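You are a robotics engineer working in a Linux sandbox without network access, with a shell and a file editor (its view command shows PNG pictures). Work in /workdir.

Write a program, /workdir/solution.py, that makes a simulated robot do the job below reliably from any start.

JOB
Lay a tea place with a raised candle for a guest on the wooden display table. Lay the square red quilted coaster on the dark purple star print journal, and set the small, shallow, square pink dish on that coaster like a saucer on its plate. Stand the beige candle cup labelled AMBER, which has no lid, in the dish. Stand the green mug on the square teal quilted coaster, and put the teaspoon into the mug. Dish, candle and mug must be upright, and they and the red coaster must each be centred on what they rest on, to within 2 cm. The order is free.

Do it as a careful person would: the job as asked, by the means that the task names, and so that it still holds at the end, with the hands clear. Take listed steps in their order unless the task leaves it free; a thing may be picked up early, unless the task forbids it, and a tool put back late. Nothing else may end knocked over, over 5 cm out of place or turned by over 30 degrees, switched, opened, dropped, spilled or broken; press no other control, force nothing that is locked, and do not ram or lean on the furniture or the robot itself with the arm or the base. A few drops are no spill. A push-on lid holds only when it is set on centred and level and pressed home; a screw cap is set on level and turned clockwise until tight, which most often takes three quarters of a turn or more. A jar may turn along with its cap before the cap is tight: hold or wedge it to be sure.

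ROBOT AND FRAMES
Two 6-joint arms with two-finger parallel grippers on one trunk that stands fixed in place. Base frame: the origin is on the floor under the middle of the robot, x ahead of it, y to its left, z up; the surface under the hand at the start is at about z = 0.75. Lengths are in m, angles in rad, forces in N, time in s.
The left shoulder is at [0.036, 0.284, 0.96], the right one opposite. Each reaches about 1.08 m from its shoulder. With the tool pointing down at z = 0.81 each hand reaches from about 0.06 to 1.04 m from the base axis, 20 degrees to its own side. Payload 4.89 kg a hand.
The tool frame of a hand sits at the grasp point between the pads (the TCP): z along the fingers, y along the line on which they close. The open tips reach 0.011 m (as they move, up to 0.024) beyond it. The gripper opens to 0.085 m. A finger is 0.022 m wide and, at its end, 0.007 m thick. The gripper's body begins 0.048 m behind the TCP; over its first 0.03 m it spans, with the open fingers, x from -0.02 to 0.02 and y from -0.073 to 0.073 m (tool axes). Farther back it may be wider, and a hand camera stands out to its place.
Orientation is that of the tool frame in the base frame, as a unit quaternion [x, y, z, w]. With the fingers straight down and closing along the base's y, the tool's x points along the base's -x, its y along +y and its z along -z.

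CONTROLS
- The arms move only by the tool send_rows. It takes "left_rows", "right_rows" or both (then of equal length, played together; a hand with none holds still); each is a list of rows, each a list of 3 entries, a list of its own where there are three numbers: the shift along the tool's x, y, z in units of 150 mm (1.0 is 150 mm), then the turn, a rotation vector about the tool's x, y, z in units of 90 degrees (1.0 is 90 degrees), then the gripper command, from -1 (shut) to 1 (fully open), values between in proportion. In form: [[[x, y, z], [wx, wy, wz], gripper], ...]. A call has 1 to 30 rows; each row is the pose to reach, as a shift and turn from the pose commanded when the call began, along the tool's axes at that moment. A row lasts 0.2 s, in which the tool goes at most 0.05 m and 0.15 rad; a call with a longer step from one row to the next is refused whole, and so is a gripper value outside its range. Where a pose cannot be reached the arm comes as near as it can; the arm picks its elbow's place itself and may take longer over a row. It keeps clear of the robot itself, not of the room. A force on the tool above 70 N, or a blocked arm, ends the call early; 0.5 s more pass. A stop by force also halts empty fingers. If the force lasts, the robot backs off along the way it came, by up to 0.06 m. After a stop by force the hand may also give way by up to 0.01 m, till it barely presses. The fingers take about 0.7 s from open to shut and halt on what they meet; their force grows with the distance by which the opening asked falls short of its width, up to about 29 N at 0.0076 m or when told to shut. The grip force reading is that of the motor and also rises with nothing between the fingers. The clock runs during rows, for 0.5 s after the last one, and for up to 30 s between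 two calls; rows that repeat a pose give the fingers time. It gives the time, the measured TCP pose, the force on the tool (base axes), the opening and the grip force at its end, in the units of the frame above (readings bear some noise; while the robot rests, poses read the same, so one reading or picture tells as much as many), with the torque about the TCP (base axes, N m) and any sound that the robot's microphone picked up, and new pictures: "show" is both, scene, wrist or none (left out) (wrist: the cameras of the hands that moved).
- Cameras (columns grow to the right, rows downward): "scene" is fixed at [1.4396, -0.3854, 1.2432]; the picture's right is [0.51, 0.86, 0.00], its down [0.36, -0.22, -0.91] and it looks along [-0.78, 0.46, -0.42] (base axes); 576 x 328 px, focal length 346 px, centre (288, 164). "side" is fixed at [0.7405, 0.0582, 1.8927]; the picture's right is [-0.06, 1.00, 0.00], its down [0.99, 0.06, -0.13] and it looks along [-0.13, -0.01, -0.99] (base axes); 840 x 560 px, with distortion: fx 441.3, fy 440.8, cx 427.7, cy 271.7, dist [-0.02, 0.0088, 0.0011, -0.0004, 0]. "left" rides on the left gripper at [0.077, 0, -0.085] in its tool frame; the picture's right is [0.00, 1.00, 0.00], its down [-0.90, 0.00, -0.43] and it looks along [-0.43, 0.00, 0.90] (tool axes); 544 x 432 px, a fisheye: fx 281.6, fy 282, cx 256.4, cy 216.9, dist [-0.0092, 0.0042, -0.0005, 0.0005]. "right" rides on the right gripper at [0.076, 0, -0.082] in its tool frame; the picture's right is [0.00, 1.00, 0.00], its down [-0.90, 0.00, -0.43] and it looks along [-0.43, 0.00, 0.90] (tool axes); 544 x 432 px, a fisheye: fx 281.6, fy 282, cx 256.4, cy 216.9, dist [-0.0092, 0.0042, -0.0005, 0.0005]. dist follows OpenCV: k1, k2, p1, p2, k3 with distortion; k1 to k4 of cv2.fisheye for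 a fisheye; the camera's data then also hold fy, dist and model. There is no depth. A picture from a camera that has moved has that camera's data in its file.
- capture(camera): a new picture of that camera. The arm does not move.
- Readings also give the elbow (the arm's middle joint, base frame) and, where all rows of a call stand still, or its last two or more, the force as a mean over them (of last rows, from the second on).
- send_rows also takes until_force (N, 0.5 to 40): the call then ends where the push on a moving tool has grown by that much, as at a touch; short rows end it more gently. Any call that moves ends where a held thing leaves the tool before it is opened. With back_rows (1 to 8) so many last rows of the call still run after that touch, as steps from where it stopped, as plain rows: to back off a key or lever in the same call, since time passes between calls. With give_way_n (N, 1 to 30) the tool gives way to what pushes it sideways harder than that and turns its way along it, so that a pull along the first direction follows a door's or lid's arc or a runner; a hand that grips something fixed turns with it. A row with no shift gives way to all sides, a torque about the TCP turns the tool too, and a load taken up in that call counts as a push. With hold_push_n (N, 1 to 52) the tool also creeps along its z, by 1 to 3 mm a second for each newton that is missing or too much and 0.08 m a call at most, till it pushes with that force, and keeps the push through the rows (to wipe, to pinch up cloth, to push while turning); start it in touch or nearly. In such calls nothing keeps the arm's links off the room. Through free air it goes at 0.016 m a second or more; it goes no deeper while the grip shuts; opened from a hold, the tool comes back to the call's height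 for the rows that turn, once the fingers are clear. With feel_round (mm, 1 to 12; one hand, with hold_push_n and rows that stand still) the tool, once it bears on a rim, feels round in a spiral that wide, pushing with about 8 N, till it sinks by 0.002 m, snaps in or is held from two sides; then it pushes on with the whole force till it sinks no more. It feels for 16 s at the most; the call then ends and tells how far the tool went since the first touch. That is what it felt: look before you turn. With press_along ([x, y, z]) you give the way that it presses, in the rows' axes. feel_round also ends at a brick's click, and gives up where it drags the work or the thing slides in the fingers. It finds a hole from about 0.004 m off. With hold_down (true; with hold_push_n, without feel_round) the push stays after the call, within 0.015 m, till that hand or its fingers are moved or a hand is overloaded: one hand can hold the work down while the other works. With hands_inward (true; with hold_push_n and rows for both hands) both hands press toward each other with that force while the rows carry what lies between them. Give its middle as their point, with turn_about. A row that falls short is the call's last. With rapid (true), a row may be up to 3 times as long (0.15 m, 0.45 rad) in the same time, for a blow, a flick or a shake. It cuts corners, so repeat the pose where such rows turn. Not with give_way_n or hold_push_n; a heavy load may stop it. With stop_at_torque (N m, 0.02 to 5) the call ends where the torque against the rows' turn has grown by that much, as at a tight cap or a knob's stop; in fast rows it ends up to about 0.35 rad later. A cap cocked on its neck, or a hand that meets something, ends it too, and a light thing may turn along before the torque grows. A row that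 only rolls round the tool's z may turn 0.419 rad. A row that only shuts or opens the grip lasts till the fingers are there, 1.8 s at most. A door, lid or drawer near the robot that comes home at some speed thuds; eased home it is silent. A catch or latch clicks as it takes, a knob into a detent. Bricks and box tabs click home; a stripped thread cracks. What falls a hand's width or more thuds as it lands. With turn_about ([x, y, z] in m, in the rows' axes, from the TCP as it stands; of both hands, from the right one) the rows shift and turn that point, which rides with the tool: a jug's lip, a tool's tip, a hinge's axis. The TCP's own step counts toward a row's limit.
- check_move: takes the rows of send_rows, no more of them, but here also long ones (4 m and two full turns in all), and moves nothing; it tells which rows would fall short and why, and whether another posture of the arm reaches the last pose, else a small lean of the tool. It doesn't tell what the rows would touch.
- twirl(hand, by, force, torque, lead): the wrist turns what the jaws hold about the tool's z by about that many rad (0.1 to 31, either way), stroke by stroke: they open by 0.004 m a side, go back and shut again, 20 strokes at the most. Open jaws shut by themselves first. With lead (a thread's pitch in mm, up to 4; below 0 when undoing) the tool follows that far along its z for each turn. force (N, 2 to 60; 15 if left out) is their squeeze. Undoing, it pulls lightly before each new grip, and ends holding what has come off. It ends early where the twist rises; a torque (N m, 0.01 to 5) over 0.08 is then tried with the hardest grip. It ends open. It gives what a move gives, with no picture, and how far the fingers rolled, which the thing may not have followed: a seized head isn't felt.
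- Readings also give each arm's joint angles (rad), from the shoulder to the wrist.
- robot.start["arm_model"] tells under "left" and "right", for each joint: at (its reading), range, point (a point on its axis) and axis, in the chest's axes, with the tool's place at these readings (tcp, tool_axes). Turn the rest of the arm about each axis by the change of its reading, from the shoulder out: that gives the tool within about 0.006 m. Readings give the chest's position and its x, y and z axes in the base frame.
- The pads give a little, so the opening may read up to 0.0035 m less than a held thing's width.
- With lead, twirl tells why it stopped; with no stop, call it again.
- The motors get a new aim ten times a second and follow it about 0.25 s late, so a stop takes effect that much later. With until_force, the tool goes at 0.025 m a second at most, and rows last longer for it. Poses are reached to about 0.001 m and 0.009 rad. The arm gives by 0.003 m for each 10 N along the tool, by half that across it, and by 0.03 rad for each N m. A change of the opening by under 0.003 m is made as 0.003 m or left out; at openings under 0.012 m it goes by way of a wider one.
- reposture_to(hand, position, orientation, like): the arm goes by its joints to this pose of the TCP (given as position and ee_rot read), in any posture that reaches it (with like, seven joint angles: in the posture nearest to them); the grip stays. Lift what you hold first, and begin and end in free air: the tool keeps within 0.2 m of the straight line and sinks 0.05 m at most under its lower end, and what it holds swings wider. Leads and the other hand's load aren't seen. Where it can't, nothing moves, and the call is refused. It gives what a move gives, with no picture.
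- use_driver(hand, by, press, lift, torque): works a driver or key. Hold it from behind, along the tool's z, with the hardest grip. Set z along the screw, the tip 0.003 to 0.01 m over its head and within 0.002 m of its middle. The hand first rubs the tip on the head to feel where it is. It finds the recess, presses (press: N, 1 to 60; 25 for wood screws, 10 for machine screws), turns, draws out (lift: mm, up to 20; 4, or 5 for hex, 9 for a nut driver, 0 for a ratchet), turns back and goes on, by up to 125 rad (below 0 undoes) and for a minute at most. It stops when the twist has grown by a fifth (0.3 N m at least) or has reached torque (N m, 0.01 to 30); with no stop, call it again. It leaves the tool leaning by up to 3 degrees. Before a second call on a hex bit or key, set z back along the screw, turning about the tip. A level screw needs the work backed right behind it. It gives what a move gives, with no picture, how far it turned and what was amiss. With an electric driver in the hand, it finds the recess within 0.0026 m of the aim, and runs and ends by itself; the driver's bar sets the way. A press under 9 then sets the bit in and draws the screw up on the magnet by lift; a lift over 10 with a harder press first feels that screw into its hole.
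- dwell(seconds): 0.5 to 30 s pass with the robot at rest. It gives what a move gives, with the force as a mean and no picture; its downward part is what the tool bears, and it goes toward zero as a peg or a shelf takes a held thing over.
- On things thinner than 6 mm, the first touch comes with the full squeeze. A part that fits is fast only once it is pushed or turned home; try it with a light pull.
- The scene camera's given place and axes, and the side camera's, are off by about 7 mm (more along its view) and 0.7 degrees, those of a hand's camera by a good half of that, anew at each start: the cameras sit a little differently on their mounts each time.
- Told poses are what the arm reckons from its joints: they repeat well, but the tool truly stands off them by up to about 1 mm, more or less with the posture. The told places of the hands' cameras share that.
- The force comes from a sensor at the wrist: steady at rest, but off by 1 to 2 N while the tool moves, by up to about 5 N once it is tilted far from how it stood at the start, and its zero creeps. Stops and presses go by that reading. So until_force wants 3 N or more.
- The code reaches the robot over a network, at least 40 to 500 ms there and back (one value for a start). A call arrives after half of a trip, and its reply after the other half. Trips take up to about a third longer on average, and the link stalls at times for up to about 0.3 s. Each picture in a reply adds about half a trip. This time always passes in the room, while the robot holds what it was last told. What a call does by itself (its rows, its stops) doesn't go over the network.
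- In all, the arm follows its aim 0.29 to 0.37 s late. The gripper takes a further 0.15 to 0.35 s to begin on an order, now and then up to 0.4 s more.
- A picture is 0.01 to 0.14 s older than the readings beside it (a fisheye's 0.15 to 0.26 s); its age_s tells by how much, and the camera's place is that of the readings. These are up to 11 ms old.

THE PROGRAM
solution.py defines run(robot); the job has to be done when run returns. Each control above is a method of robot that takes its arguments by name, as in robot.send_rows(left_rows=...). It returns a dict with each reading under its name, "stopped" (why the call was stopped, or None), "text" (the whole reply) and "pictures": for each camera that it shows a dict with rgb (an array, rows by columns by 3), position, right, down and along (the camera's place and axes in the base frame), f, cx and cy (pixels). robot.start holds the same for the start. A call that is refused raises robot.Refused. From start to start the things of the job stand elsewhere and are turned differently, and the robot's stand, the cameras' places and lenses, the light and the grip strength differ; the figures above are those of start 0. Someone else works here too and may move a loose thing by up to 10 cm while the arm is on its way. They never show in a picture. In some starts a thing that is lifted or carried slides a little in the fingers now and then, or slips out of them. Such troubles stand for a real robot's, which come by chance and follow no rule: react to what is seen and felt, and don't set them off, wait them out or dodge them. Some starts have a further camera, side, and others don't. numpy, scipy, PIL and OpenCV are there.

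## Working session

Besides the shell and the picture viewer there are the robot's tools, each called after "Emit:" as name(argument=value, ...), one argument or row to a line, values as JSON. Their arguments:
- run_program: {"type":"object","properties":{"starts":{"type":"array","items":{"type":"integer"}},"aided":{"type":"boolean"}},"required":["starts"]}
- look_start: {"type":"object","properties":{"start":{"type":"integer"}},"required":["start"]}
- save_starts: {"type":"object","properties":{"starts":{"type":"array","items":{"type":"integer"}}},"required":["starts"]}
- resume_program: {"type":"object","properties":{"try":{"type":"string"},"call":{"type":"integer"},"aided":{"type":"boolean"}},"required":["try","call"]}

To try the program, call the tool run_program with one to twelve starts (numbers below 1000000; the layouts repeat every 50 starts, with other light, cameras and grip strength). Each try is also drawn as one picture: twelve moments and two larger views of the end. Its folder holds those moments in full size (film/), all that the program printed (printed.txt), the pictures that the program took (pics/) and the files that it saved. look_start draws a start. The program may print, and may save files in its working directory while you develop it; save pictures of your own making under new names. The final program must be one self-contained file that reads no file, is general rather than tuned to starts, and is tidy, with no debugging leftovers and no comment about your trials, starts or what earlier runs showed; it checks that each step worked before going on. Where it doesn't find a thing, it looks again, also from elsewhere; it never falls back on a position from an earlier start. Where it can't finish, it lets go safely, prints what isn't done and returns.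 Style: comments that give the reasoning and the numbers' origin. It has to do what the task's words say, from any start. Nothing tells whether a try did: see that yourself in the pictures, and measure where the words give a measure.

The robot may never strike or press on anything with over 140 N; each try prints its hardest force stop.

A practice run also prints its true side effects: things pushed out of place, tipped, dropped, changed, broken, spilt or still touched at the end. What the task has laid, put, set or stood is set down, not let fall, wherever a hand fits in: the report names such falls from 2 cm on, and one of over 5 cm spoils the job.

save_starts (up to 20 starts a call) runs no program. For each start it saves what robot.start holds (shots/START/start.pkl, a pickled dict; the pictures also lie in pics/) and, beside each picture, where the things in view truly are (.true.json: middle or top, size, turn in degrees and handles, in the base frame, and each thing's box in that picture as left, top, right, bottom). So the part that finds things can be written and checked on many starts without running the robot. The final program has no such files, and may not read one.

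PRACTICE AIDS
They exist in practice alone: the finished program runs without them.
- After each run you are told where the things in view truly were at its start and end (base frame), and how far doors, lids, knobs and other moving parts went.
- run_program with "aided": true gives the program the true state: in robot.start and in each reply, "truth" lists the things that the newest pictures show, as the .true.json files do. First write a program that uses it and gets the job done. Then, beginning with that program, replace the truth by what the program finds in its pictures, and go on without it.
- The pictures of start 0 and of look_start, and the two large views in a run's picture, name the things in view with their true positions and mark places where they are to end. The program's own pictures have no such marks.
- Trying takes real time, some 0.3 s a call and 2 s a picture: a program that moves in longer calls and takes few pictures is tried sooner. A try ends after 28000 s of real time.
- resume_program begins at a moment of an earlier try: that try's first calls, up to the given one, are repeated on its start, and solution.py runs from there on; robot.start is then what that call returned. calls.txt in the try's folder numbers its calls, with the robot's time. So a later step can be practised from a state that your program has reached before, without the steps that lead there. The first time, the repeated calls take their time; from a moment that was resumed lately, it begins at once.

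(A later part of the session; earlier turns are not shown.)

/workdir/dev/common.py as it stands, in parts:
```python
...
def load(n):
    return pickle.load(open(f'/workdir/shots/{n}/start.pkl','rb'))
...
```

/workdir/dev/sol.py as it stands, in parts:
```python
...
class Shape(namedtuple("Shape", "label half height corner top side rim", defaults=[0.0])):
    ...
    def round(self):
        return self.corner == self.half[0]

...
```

Emit:
run_program(
  starts=[45,46,47,48,49],
)

```text
start 45: the program ran to its end; ended at 470 s after 237 calls; force stops 0; side effects: none; picture: runs/041_start45/film.png
truly, at the start (base frame, m): quilted blossom print coaster middle [0.38, 0.102, 0.752], turned 101.0 degrees; cloth-bound star print journal middle [0.642, 0.144, 0.758], turned 86.0 degrees; pin dish middle [0.75, 0.013, 0.761], turned -14.0 degrees; scented candle middle [0.812, 0.16, 0.794], turned -8.0 degrees; mug middle [0.555, -0.012, 0.797], turned -90.0 degrees; quilted tiger print coaster middle [0.39, -0.104, 0.752], turned 55.0 degrees; teaspoon middle [0.453, -0.292, 0.757], turned 142.0 degrees; thank-you card middle [0.64, -0.25, 0.75], turned -88.0 degrees; ticket roll middle [0.65, -0.1, 0.778], turned -90.0 degrees; thank-you card middle [0.64, -0.36, 0.75], turned -92.0 degrees; embossing press lever middle [0.906, -0.41, 1.013], turned to -0.0 degrees (shut 0.0, open 58.0); security tag pin middle [0.765, -0.342, 0.765], turned -90.0 degrees; folded orange grove print pyjama shorts middle [0.466, 0.449, 0.802], turned -92.0 degrees; security tag middle [0.765, -0.35, 0.76], turned -90.0 degrees; folded orange grove print pyjama shorts middle [0.461, 0.446, 0.781], turned -90.0 degrees; quilted tiger print clutch middle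 [0.791, 0.511, 1.034], turned -93.0 degrees
truly, at the end (base frame, m): quilted blossom print coaster middle [0.642, 0.145, 0.768], turned 116.0 degrees; cloth-bound star print journal middle [0.642, 0.144, 0.758], turned 86.0 degrees; pin dish middle [0.641, 0.145, 0.782], turned 25.0 degrees; scented candle middle [0.64, 0.146, 0.819], turned 2.0 degrees; mug middle [0.386, -0.114, 0.802], turned -110.0 degrees; quilted tiger print coaster middle [0.39, -0.104, 0.752], turned 55.0 degrees; teaspoon middle [0.386, -0.113, 0.824], turned 47.0 degrees; folded orange grove print pyjama shorts middle [0.466, 0.449, 0.802], turned -92.0 degrees; folded orange grove print pyjama shorts middle [0.461, 0.446, 0.781], turned -90.0 degrees; folded orange grove print pyjama shorts middle [0.456, 0.449, 0.76], turned -92.0 degrees; quilted tiger print clutch middle [0.791, 0.511, 1.034], turned -93.0 degrees
truly, parts that move: embossing press lever turns from 0 (shut) to 58 (open) degrees: -0 at the start, -0 to -0 on the way, -0 at the end; ticket printer print key slides from 0 (shut) to 2 (open) mm: -0 at the start, -0 to -0 on the way, -0 at the end; ticket printer lid turns from 0 (shut) to 105 (open) degrees: -0 at the start, -0 to -0 on the way, -0 at the end; ticket printer power dial turns from 0 (shut) to 90 (open) degrees: 0 at the start, 0 to 0 on the way, 0 at the end
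teaspoon: stopped in row 5 (right hand): the held thing left the tool
The tea place is laid.

start 46: the program ran to its end; ended at 567 s after 270 calls; force stops 0; side effects: none; picture: runs/041_start46/film.png
truly, at the start (base frame, m): quilted blossom print coaster middle [0.451, 0.258, 0.752], turned -75.0 degrees; cloth-bound star print journal middle [0.663, 0.269, 0.758], turned 86.0 degrees; pin dish middle [0.856, 0.01, 0.761], turned -33.0 degrees; scented candle middle [0.997, 0.223, 0.794], turned 28.0 degrees; mug middle [0.725, 0.05, 0.797], turned -90.0 degrees; quilted tiger print coaster middle [0.458, 0.073, 0.752], turned 169.0 degrees; teaspoon middle [0.477, -0.246, 0.757], turned 80.0 degrees; ticket roll middle [0.7, -0.05, 0.778], turned -90.0 degrees; thank-you card middle [0.69, -0.2, 0.75], turned -88.0 degrees; folded orange grove print pyjama shorts middle [0.516, 0.499, 0.802], turned -92.0 degrees; thank-you card middle [0.69, -0.31, 0.75], turned -92.0 degrees; folded orange grove print pyjama shorts middle [0.511, 0.496, 0.781], turned -90.0 degrees; folded orange grove print pyjama shorts middle [0.506, 0.499, 0.76], turned -92.0 degrees; quilted tiger print clutch middle [0.841, 0.561, 1.034], turned -93.0 degrees; security tag pin middle [0.815, -0.292, 0.765], turned -90.0 degrees; security tag middle [0.815, -0.3, 0.76], turned -90.0 degrees
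truly, at the end (base frame, m): quilted blossom print coaster middle [0.625, 0.213, 0.768], turned -94.0 degrees; cloth-bound star print journal middle [0.625, 0.213, 0.758], turned 86.0 degrees; pin dish middle [0.626, 0.213, 0.782], turned -5.0 degrees; scented candle middle [0.625, 0.211, 0.819], turned 53.0 degrees; mug middle [0.452, 0.066, 0.802], turned -131.0 degrees; quilted tiger print coaster middle [0.458, 0.073, 0.752], turned 169.0 degrees; teaspoon middle [0.453, 0.067, 0.823], turned 51.0 degrees; folded orange grove print pyjama shorts middle [0.516, 0.499, 0.802], turned -92.0 degrees; folded orange grove print pyjama shorts middle [0.511, 0.496, 0.781], turned -90.0 degrees; folded orange grove print pyjama shorts middle [0.506, 0.499, 0.76], turned -92.0 degrees
truly, parts that move: ticket printer print key slides from 0 (shut) to 2 (open) mm: -0 at the start, -0 to -0 on the way, -0 at the end; ticket printer lid turns from 0 (shut) to 105 (open) degrees: -0 at the start, -0 to -0 on the way, -0 at the end; ticket printer power dial turns from 0 (shut) to 90 (open) degrees: 0 at the start, 0 to 0 on the way, 0 at the end
red coaster: the fingers did not come down beside it
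The tea place is laid.

start 47: the program ran to its end; ended at 472 s after 243 calls; force stops 0; side effects: none; picture: runs/041_start47/film.png
truly, at the start (base frame, m): quilted blossom print coaster middle [0.459, 0.203, 0.752], turned 104.0 degrees; cloth-bound star print journal middle [0.684, 0.184, 0.758], turned -111.0 degrees; pin dish middle [0.82, -0.042, 0.761], turned 83.0 degrees; scented candle middle [0.891, 0.147, 0.794], turned -70.0 degrees; mug middle [0.611, -0.003, 0.797], turned -90.0 degrees; quilted tiger print coaster middle [0.47, 0.0, 0.752], turned -90.0 degrees; teaspoon middle [0.59, -0.147, 0.757], turned -95.0 degrees; ticket roll middle [0.7, -0.1, 0.778], turned -90.0 degrees; thank-you card middle [0.69, -0.25, 0.75], turned -88.0 degrees; folded orange grove print pyjama shorts middle [0.516, 0.449, 0.802], turned -92.0 degrees; thank-you card middle [0.69, -0.36, 0.75], turned -92.0 degrees; folded orange grove print pyjama shorts middle [0.511, 0.446, 0.781], turned -90.0 degrees; security tag pin middle [0.815, -0.342, 0.765], turned -90.0 degrees; folded orange grove print pyjama shorts middle [0.506, 0.449, 0.76], turned -92.0 degrees; security tag middle [0.815, -0.35, 0.76], turned -90.0 degrees; ticket printer print key middle [0.966, -0.218, 0.842], slid to -0.0 (shut 0.0, open 0.002)
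truly, at the end (base frame, m): quilted blossom print coaster middle [0.684, 0.184, 0.768], turned 68.0 degrees; cloth-bound star print journal middle [0.684, 0.184, 0.758], turned -111.0 degrees; pin dish middle [0.684, 0.182, 0.782], turned 68.0 degrees; scented candle middle [0.683, 0.183, 0.819], turned -46.0 degrees; mug middle [0.467, -0.01, 0.802], turned -105.0 degrees; quilted tiger print coaster middle [0.47, 0.0, 0.752], turned -90.0 degrees; teaspoon middle [0.474, 0.024, 0.823], turned -106.0 degrees; folded orange grove print pyjama shorts middle [0.516, 0.449, 0.802], turned -92.0 degrees; folded orange grove print pyjama shorts middle [0.511, 0.446, 0.781], turned -90.0 degrees; folded orange grove print pyjama shorts middle [0.506, 0.449, 0.76], turned -92.0 degrees
truly, parts that move: ticket printer print key slides from 0 (shut) to 2 (open) mm: -0 at the start, -0 to -0 on the way, -0 at the end; ticket printer lid turns from 0 (shut) to 105 (open) degrees: -0 at the start, -0 to -0 on the way, -0 at the end; ticket printer power dial turns from 0 (shut) to 90 (open) degrees: 0 at the start, 0 to 0 on the way, 0 at the end
pink dish: something has been moved
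The tea place is laid.

start 48: the program ran to its end; ended at 454 s after 221 calls; force stops 0; side effects: none; picture: runs/041_start48/film.png
truly, at the start (base frame, m): quilted blossom print coaster middle [0.442, 0.182, 0.752], turned -55.0 degrees; cloth-bound star print journal middle [0.656, 0.157, 0.758], turned 94.0 degrees; pin dish middle [0.981, -0.028, 0.761], turned 94.0 degrees; scented candle middle [0.834, 0.148, 0.794], turned 155.0 degrees; mug middle [0.709, 0.007, 0.797], turned -90.0 degrees; quilted tiger print coaster middle [0.47, 0.0, 0.752], turned -90.0 degrees; teaspoon middle [0.419, -0.261, 0.757], turned 34.0 degrees; ticket roll middle [0.7, -0.1, 0.778], turned -90.0 degrees; quilted tiger print clutch middle [0.841, 0.511, 1.034], turned -93.0 degrees; thank-you card middle [0.69, -0.25, 0.75], turned -88.0 degrees; folded orange grove print pyjama shorts middle [0.516, 0.449, 0.802], turned -92.0 degrees; folded orange grove print pyjama shorts middle [0.511, 0.446, 0.781], turned -90.0 degrees; thank-you card middle [0.69, -0.36, 0.75], turned -92.0 degrees; folded orange grove print pyjama shorts middle [0.506, 0.449, 0.76], turned -92.0 degrees
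truly, at the end (base frame, m): quilted blossom print coaster middle [0.655, 0.156, 0.768], turned -131.0 degrees; cloth-bound star print journal middle [0.656, 0.157, 0.758], turned 94.0 degrees; pin dish middle [0.655, 0.157, 0.782], turned 139.0 degrees; scented candle middle [0.654, 0.156, 0.819], turned 128.0 degrees; mug middle [0.465, -0.009, 0.802], turned -123.0 degrees; quilted tiger print coaster middle [0.47, 0.0, 0.752], turned -90.0 degrees; teaspoon middle [0.461, -0.005, 0.824], turned 43.0 degrees; folded orange grove print pyjama shorts middle [0.516, 0.449, 0.802], turned -92.0 degrees; folded orange grove print pyjama shorts middle [0.511, 0.446, 0.781], turned -90.0 degrees; folded orange grove print pyjama shorts middle [0.506, 0.449, 0.76], turned -92.0 degrees
truly, parts that move: ticket printer print key slides from 0 (shut) to 2 (open) mm: -0 at the start, -0 to -0 on the way, -0 at the end; ticket printer lid turns from 0 (shut) to 105 (open) degrees: -0 at the start, -0 to -0 on the way, -0 at the end; ticket printer power dial turns from 0 (shut) to 90 (open) degrees: 0 at the start, 0 to 0 on the way, 0 at the end; embossing press lever turns from 0 (shut) to 58 (open) degrees: -0 at the start, -0 to -0 on the way, -0 at the end
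The tea place is laid.

start 49: the program ran to its end; ended at 514 s after 256 calls; force stops 0; side effects: none; picture: runs/041_start49/film.png
truly, at the start (base frame, m): quilted blossom print coaster middle [0.469, 0.205, 0.752], turned 86.0 degrees; cloth-bound star print journal middle [0.746, 0.17, 0.758], turned 24.0 degrees; pin dish middle [0.995, -0.01, 0.761], turned 141.0 degrees; scented candle middle [1.008, 0.135, 0.794], turned -24.0 degrees; mug middle [0.881, -0.011, 0.797], turned -90.0 degrees; quilted tiger print coaster middle [0.547, -0.067, 0.752], turned 30.0 degrees; teaspoon middle [0.548, -0.287, 0.757], turned -122.0 degrees; quilted tiger print clutch middle [0.891, 0.511, 1.034], turned -93.0 degrees; folded orange grove print pyjama shorts middle [0.566, 0.449, 0.802], turned -92.0 degrees; thank-you card middle [0.74, -0.25, 0.75], turned -88.0 degrees; thank-you card middle [0.74, -0.36, 0.75], turned -92.0 degrees; folded orange grove print pyjama shorts middle [0.561, 0.446, 0.781], turned -90.0 degrees; ticket roll middle [0.75, -0.1, 0.778], turned -90.0 degrees; folded orange grove print pyjama shorts middle [0.556, 0.449, 0.76], turned -92.0 degrees; security tag pin middle [0.865, -0.342, 0.765], turned -90.0 degrees; security tag middle [0.865, -0.35, 0.76], turned -90.0 degrees
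truly, at the end (base frame, m): quilted blossom print coaster middle [0.744, 0.171, 0.768], turned 23.0 degrees; cloth-bound star print journal middle [0.746, 0.17, 0.758], turned 24.0 degrees; pin dish middle [0.745, 0.17, 0.782], turned 114.0 degrees; scented candle middle [0.746, 0.171, 0.819], turned 0.0 degrees; mug middle [0.538, -0.071, 0.802], turned -150.0 degrees; quilted tiger print coaster middle [0.547, -0.067, 0.752], turned 30.0 degrees; teaspoon middle [0.568, -0.054, 0.823], turned -152.0 degrees; folded orange grove print pyjama shorts middle [0.566, 0.449, 0.802], turned -92.0 degrees; folded orange grove print pyjama shorts middle [0.561, 0.446, 0.781], turned -90.0 degrees; folded orange grove print pyjama shorts middle [0.556, 0.449, 0.76], turned -92.0 degrees
truly, parts that move: ticket printer print key slides from 0 (shut) to 2 (open) mm: -0 at the start, -0 to -0 on the way, -0 at the end; ticket printer lid turns from 0 (shut) to 105 (open) degrees: -0 at the start, -0 to -0 on the way, -0 at the end; ticket printer power dial turns from 0 (shut) to 90 (open) degrees: 0 at the start, 0 to 0 on the way, 0 at the end; embossing press lever turns from 0 (shut) to 58 (open) degrees: -0 at the start, -0 to -0 on the way, -0 at the end; embossing press ram slides from 0 (shut) to 27 (open) mm: -0 at the start, -0 to -0 on the way, -0 at the end
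pink dish: it has slid too far in the fingers
The tea place is laid.
```

View /workdir/runs/041_start46/film.png

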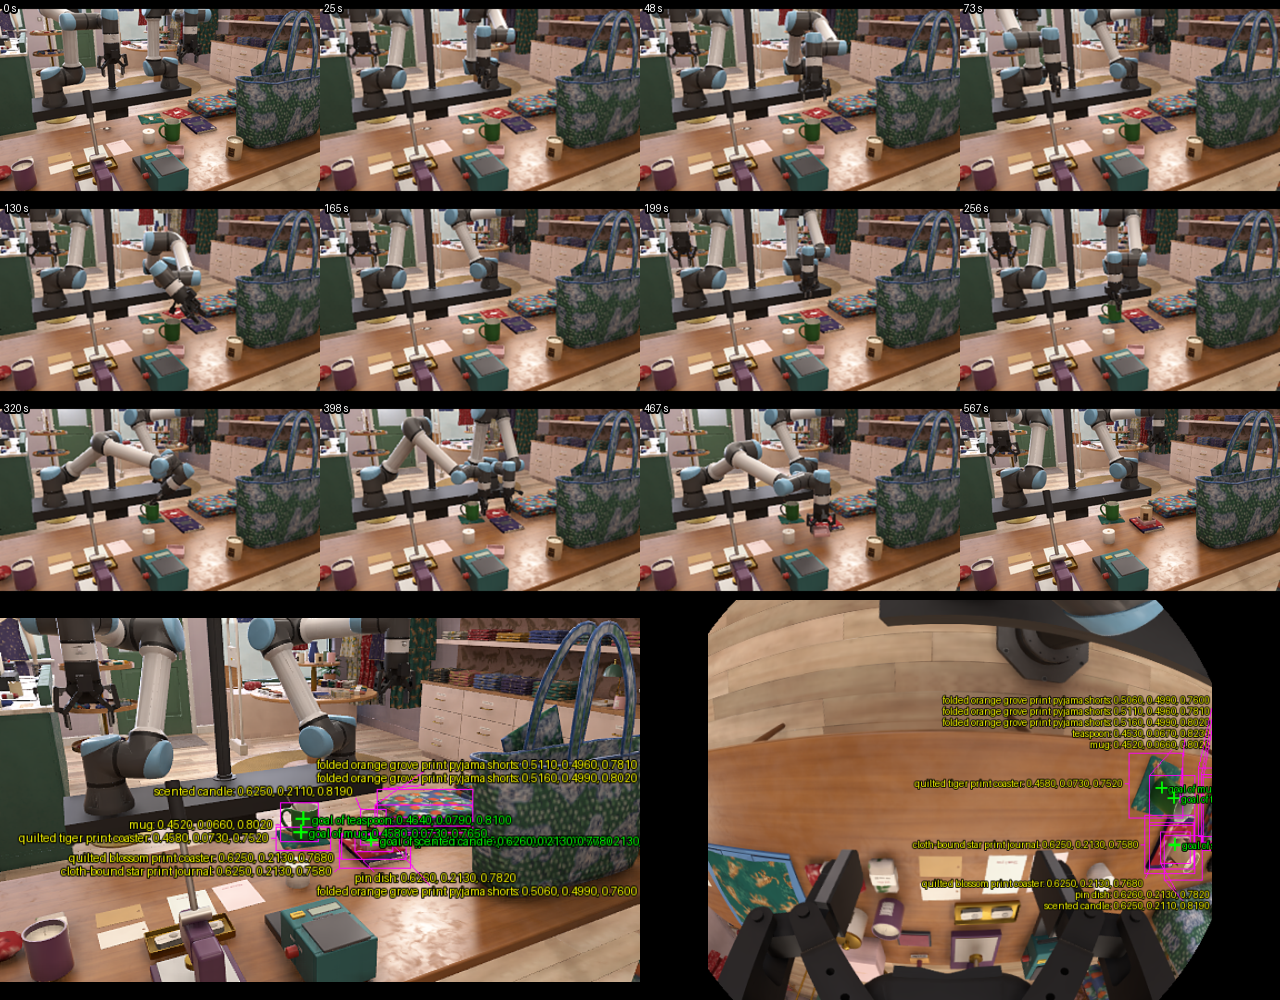

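```bash
cd /workdir; ls runs/041_start46/film; python3 - <<'EOF'
import numpy as np
# end positions as reported: red, journal, dish, candle, mug, teal, spoon
E={40:[(.709,.293),(.71,.294),(.709,.293),(.71,.293),(.467,-.01),(.47,0),(.466,-.009),-105],
41:[(.643,.224),(.643,.225),(.641,.225),(.641,.226),(.42,.039),(.42,.05),(.421,.04),-90],
42:[(.663,.094),(.663,.092),(.664,.094),(.661,.095),(.306,.013),(.312,.022),(.308,.014),-121],
43:[(.664,.187),(.666,.188),(.664,.186),(.665,.186),(.415,-.009),(.42,0),(.415,-.008),-123],
44:[(.599,.188),(.6,.186),(.599,.187),(.598,.185),(.39,.02),(.393,.029),(.391,.021),-108],
45:[(.642,.145),(.642,.144),(.641,.145),(.64,.146),(.386,-.114),(.39,-.104),(.386,-.113),-110],
46:[(.625,.213),(.625,.213),(.626,.213),(.625,.211),(.452,.066),(.458,.073),(.453,.067),-131],
47:[(.684,.184),(.684,.184),(.684,.182),(.683,.183),(.467,-.01),(.47,0),(.474,.024),-105],
48:[(.655,.156),(.656,.157),(.655,.157),(.654,.156),(.465,-.009),(.47,0),(.461,-.005),-123],
49:[(.744,.171),(.746,.17),(.745,.17),(.746,.171),(.538,-.071),(.547,-.067),(.568,-.054),-150]}
for s,v in E.items():
    r,j,d,c,m,t,sp=map(np.array,v[:7]); a=np.radians(v[7]); ax=m-0.0185*np.array([np.cos(a),np.sin(a)])
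    n=lambda x:round(1000*np.linalg.norm(x),1)
    print(s,'red',n(r-j),'dish',n(d-r),'candle',n(c-d),'mug middle',n(m-t),'mug axis',n(ax-t),'spoon from axis',n(sp-ax))
EOF
grep -n "" runs/041_start46/calls.txt | sed -n 55,110p | cut -c1-150
```

```text
00_0s.png
01_25s.png
02_48s.png
03_73s.png
04_130s.png
05_165s.png
06_199s.png
07_256s.png
08_320s.png
09_398s.png
10_467s.png
11_567s.png
40 red 1.4 dish 0.0 candle 1.0 mug middle 10.4 mug axis 8.1 spoon from axis 17.8
41 red 1.0 dish 2.2 candle 1.0 mug middle 11.0 mug axis 7.5 spoon from axis 17.5
42 red 2.0 dish 1.0 candle 3.2 mug middle 10.8 mug axis 7.7 spoon from axis 16.7
43 red 2.2 dish 1.0 candle 1.0 mug middle 10.3 mug axis 8.3 spoon from axis 17.7
44 red 2.2 dish 1.0 candle 2.2 mug middle 9.5 mug axis 9.0 spoon from axis 17.3
45 red 1.0 dish 1.0 candle 1.4 mug middle 10.8 mug axis 7.7 spoon from axis 17.6
46 red 0.0 dish 1.0 candle 2.2 mug middle 9.2 mug axis 9.3 spoon from axis 17.1
47 red 0.0 dish 2.0 candle 1.4 mug middle 10.4 mug axis 8.1 spoon from axis 16.3
48 red 1.4 dish 1.0 candle 1.4 mug middle 10.3 mug axis 8.3 spoon from axis 18.2
49 red 2.2 dish 1.4 candle 1.4 mug middle 9.8 mug axis 8.8 spoon from axis 16.0
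55:55 138.9 s send_rows
56:56 142.4 s send_rows
57:57 142.6 s capture
58:58 144.6 s send_rows
59:59 144.8 s capture
60:60 147.0 s send_rows
61:61 150.6 s send_rows
62:62 150.8 s capture
63:63 152.9 s send_rows
64:64 156.1 s send_rows
65:65 157.2 s send_rows
66:66 159.9 s send_rows
67:67 160.1 s capture
68:68 165.5 s send_rows
69:69 167.5 s send_rows
70:70 170.8 s send_rows
71:71 171.0 s capture
72:72 172.8 s send_rows
73:73 179.3 s send_rows
74:74 179.5 s capture
75:75 182.3 s send_rows
76:76 182.5 s capture
77:77 182.8 s capture
78:78 185.0 s send_rows
79:79 187.3 s send_rows
80:80 188.8 s send_rows
81:81 191.4 s send_rows
82:82 191.7 s capture
83:83 192.0 s capture
84:84 199.2 s send_rows
85:85 202.8 s send_rows
86:86 202.9 s capture
87:87 207.8 s send_rows
88:88 208.0 s capture
89:89 214.7 s send_rows
90:90 214.9 s capture
91:91 219.8 s send_rows
92:92 220.0 s capture
93:93 227.4 s send_rows
94:94 229.5 s send_rows
95:95 234.3 s send_rows
96:96 234.5 s capture
97:97 236.9 s send_rows
98:98 242.2 s send_rows
99:99 242.4 s capture
100:100 245.0 s send_rows
101:101 248.0 s send_rows
102:102 248.2 s capture
103:103 251.6 s send_rows
104:104 251.8 s capture
105:105 253.7 s send_rows
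106:106 253.9 s capture
107:107 256.0 s send_rows
108:108 256.2 s capture
109:109 258.1 s send_rows
110:110 258.3 s capture
```

```bash
cd /workdir; ls runs/041_start46/pics | grep png | tr '\n' ' ' | cut -c1-1500; echo; ls runs/041_start46/pics | grep json | head -3; cat $(ls runs/041_start46/pics/*left.json | sed -n 20p)
```

```text
000_left.png 000_right.png 000_scene.png 000_side.png 002_left.png 003_right.png 006_left.png 007_right.png 009_left.png 010_right.png 013_left.png 014_right.png 018_left.png 021_left.png 025_left.png 027_left.png 030_left.png 032_left.png 035_left.png 037_left.png 042_right.png 044_right.png 048_right.png 051_right.png 053_right.png 056_right.png 058_right.png 061_right.png 065_left.png 068_left.png 073_left.png 075_left.png 079_left.png 085_left.png 090_left.png 094_right.png 096_left.png 097_right.png 103_left.png 104_right.png 108_left.png 110_left.png 113_left.png 115_left.png 120_left.png 124_left.png 127_left.png 129_left.png 131_left.png 134_left.png 136_left.png 138_left.png 139_right.png 145_left.png 149_right.png 151_right.png 156_right.png 159_right.png 161_right.png 164_right.png 166_right.png 168_right.png 169_left.png 175_right.png 178_left.png 181_left.png 185_left.png 187_left.png 191_left.png 196_left.png 201_left.png 204_right.png 206_left.png 207_right.png 215_left.png 216_right.png 218_left.png 219_right.png 221_left.png 222_right.png 224_left.png 225_right.png 227_left.png 228_right.png 236_left.png 237_right.png 243_right.png 245_right.png 248_right.png 251_right.png 254_right.png 256_right.png 258_right.png 260_right.png 262_right.png 264_right.png 265_left.png 270_right.png 275_left.png 278_left.png 281_left.png 283_left.png 286_left.png 288_left.png 290_left.png 292_left.png 294_left.png 296_left.png 297_right.png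 302_left.png 305_left.png 307_left.p

000_left.json
000_right.json
000_scene.json
{"position": [0.3249, 0.2789, 0.9702], "right": [0.0476, 0.9989, 0.0051], "down": [0.9016, -0.0453, 0.4301], "along": [0.4299, -0.016, -0.9027], "f": 281.6, "cx": 256.4, "cy": 216.9, "fy": 282.0, "dist": [-0.0092, 0.0042, -0.0005, 0.0005], "model": "fisheye", "age_s": 0.205}
```

```bash
cd /workdir; python3 - <<'EOF'
import json,glob,cv2,numpy as np
d='runs/041_start46/pics/'
names=['068_left','073_left','075_left','079_left','085_left','090_left','094_right','096_left','097_right','103_left','104_right','108_left']
tiles=[]
for n in names:
    c=json.load(open(d+n+'.json')); im=cv2.imread(d+n+'.png')
    # lay the picture flat on the table: x 0.35..0.80 down, y 0.05..0.45 right
    xs=np.arange(0.35,0.80,0.0014); ys=np.arange(0.03,0.47,0.0014)
    P=np.stack(np.meshgrid(xs,ys,indexing='ij')+(np.full((len(xs),len(ys)),0.762),),-1) if isinstance(np.meshgrid(xs,ys),tuple) else None
    L=(P-np.array(c['position']))@np.stack([c['right'],c['down'],c['along']],-1)
    s=np.hypot(L[...,0],L[...,1]); a=np.arctan2(s,L[...,2]); b=a*np.polyval(np.append(c['dist'][::-1],1),a*a)
    px=np.stack([c['cx']+c['f']*L[...,0]*b/s,c['cy']+c['fy']*L[...,1]*b/s],-1).astype(np.float32)
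    t=cv2.remap(im,px,None,cv2.INTER_LINEAR)
    for (x,y),col in (((.663,.269),(0,255,255)),((.625,.213),(0,255,0))):
        cv2.drawMarker(t,(int((y-.03)/.0014),int((x-.35)/.0014)),col,cv2.MARKER_CROSS,12,2)
    cv2.putText(t,n+' z%.2f'%c['position'][2],(3,15),0,0.5,(255,255,255),2)
    tiles.append(t); print(n,c['position'])
cv2.imwrite('view/j46.png',np.vstack([np.hstack(tiles[i:i+4]) for i in (0,4,8)]))
EOF
```

```text
068_left [0.8158, 0.0317, 0.9338]
073_left [0.4301, 0.2382, 0.9747]
075_left [0.4334, 0.1851, 0.9207]
079_left [0.4324, 0.1847, 0.8509]
085_left [0.4061, 0.1669, 0.9185]
090_left [0.3249, 0.2789, 0.9702]
094_right [0.6522, 0.128, 0.981]
096_left [0.2957, 0.2411, 0.9295]
097_right [0.6105, 0.2207, 0.9292]
103_left [0.2845, 0.2405, 0.941]
104_right [0.6215, 0.2236, 0.9435]
108_left [0.5569, 0.2743, 1.0444]
```

View /workdir/view/j46.png

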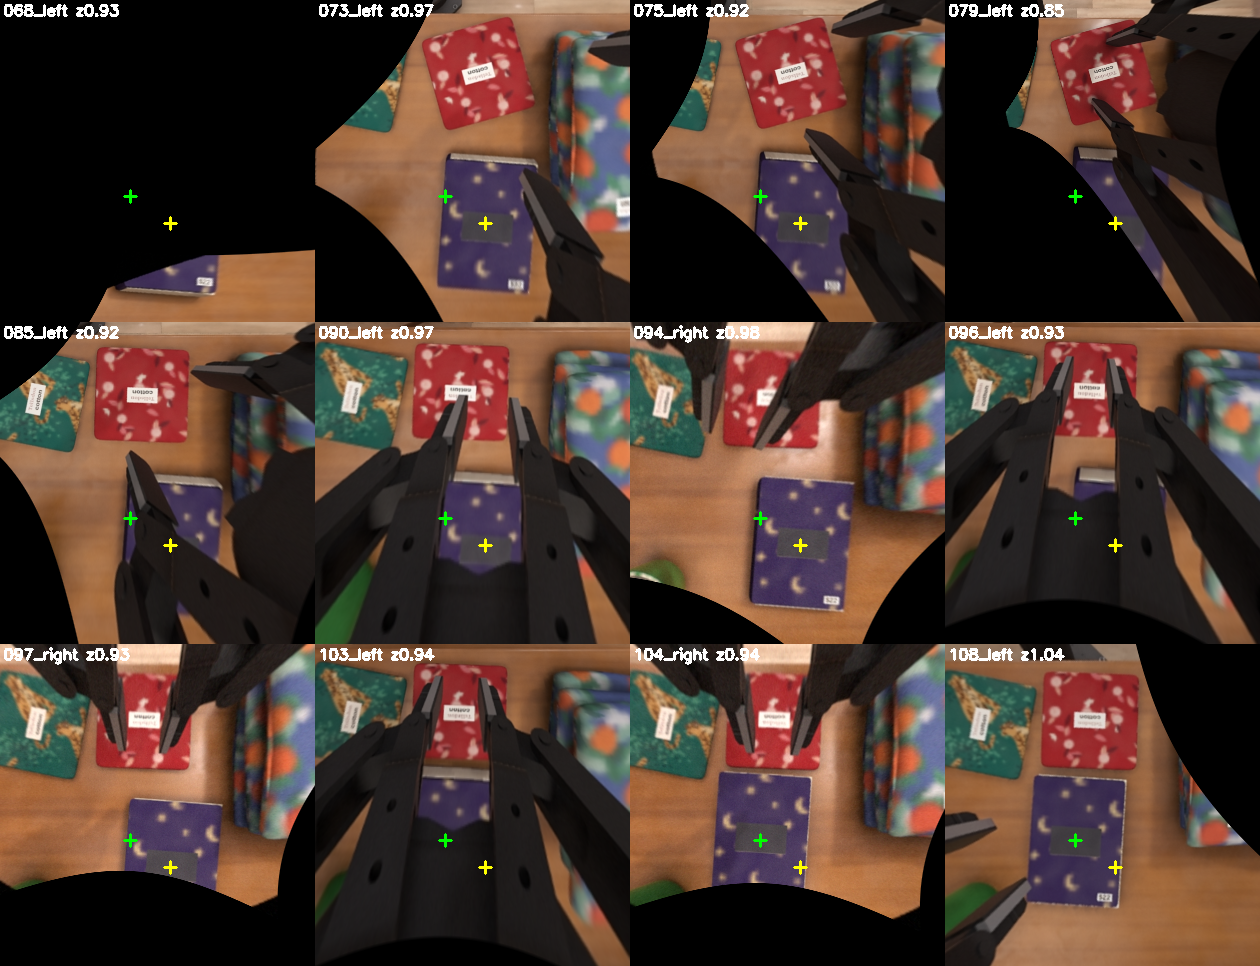

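```bash
cd /workdir; python3 - <<'EOF'
import json,glob,cv2,numpy as np
mid={40:(.59,.15),41:(.53,.13),42:(.49,.05),43:(.54,.09),44:(.5,.1),45:(.51,.02),46:(.54,.14),47:(.58,.09),48:(.56,.07),49:(.64,.05)}
tiles=[]
for s,(x,y) in mid.items():
    d=glob.glob(f'runs/04[01]_start{s}')[0]
    im=cv2.imread(sorted(glob.glob(d+'/film/*.png'))[-1]); c=json.load(open(d+'/pics/000_scene.json'))
    L=(np.array([x,y,0.81])-c['position'])@np.stack([c['right'],c['down'],c['along']],-1)
    k=im.shape[1]/576; u=k*(c['cx']+c['f']*L[0]/L[2]); v=k*(c['cy']+c['f']*L[1]/L[2])
    t=cv2.getRectSubPix(im,(int(170*k),int(100*k)),(float(u),float(v))); t=cv2.resize(t,(510,300),interpolation=cv2.INTER_CUBIC)
    cv2.putText(t,str(s),(5,22),0,0.7,(255,255,255),2); tiles.append(t)
tiles+= [np.zeros_like(tiles[0])]*2
cv2.imwrite('view/ends.png',np.vstack([np.hstack(tiles[i:i+3]) for i in (0,3,6,9)]))
EOF
cmp solution.py runs/041_start49/solution.py && cmp solution.py runs/040_start40/solution.py && echo same; for d in runs/04[01]_start*; do echo $d: $(cat $d/printed.txt | tr '\n' '|'); done; grep -n -i "start [0-9]\|trial\|earlier run\|debug\|TODO\|print(" solution.py
```

```text
same
runs/040_start40: The tea place is laid.|
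runs/040_start41: candle: it has slid too far in the fingers|The tea place is laid.|
runs/040_start42: The tea place is laid.|
runs/040_start43: The tea place is laid.|
runs/040_start44: The tea place is laid.|
runs/041_start45: teaspoon: stopped in row 5 (right hand): the held thing left the tool|The tea place is laid.|
runs/041_start46: red coaster: the fingers did not come down beside it|The tea place is laid.|
runs/041_start47: pink dish: something has been moved|The tea place is laid.|
runs/041_start48: The tea place is laid.|
runs/041_start49: pink dish: it has slid too far in the fingers|The tea place is laid.|
1926:            print(f"{SHAPES[name].label}: {trouble}")
1939:                print(trouble)
1948:        print(f"Not done: the {SHAPES[name].label} is not seen in its place on the {SHAPES[SUPPORT[name]].label}.")
1950:        print("The tea place is laid.")
```

View /workdir/view/ends.png

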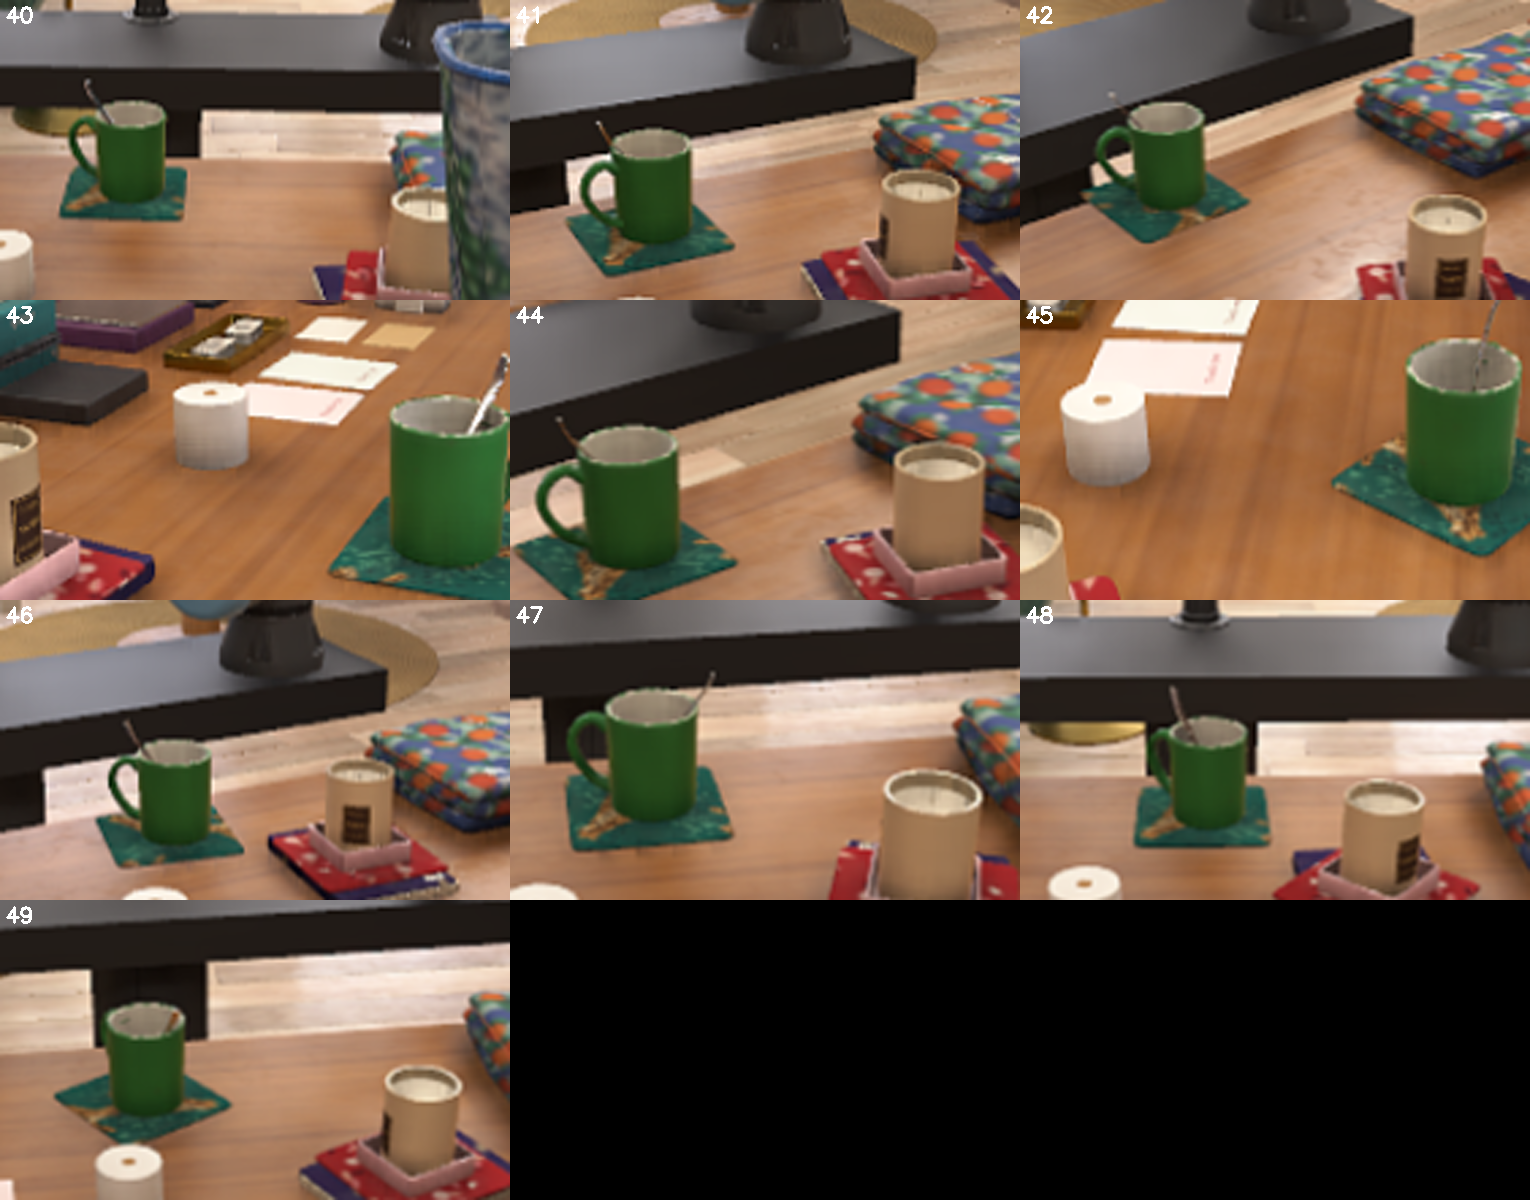

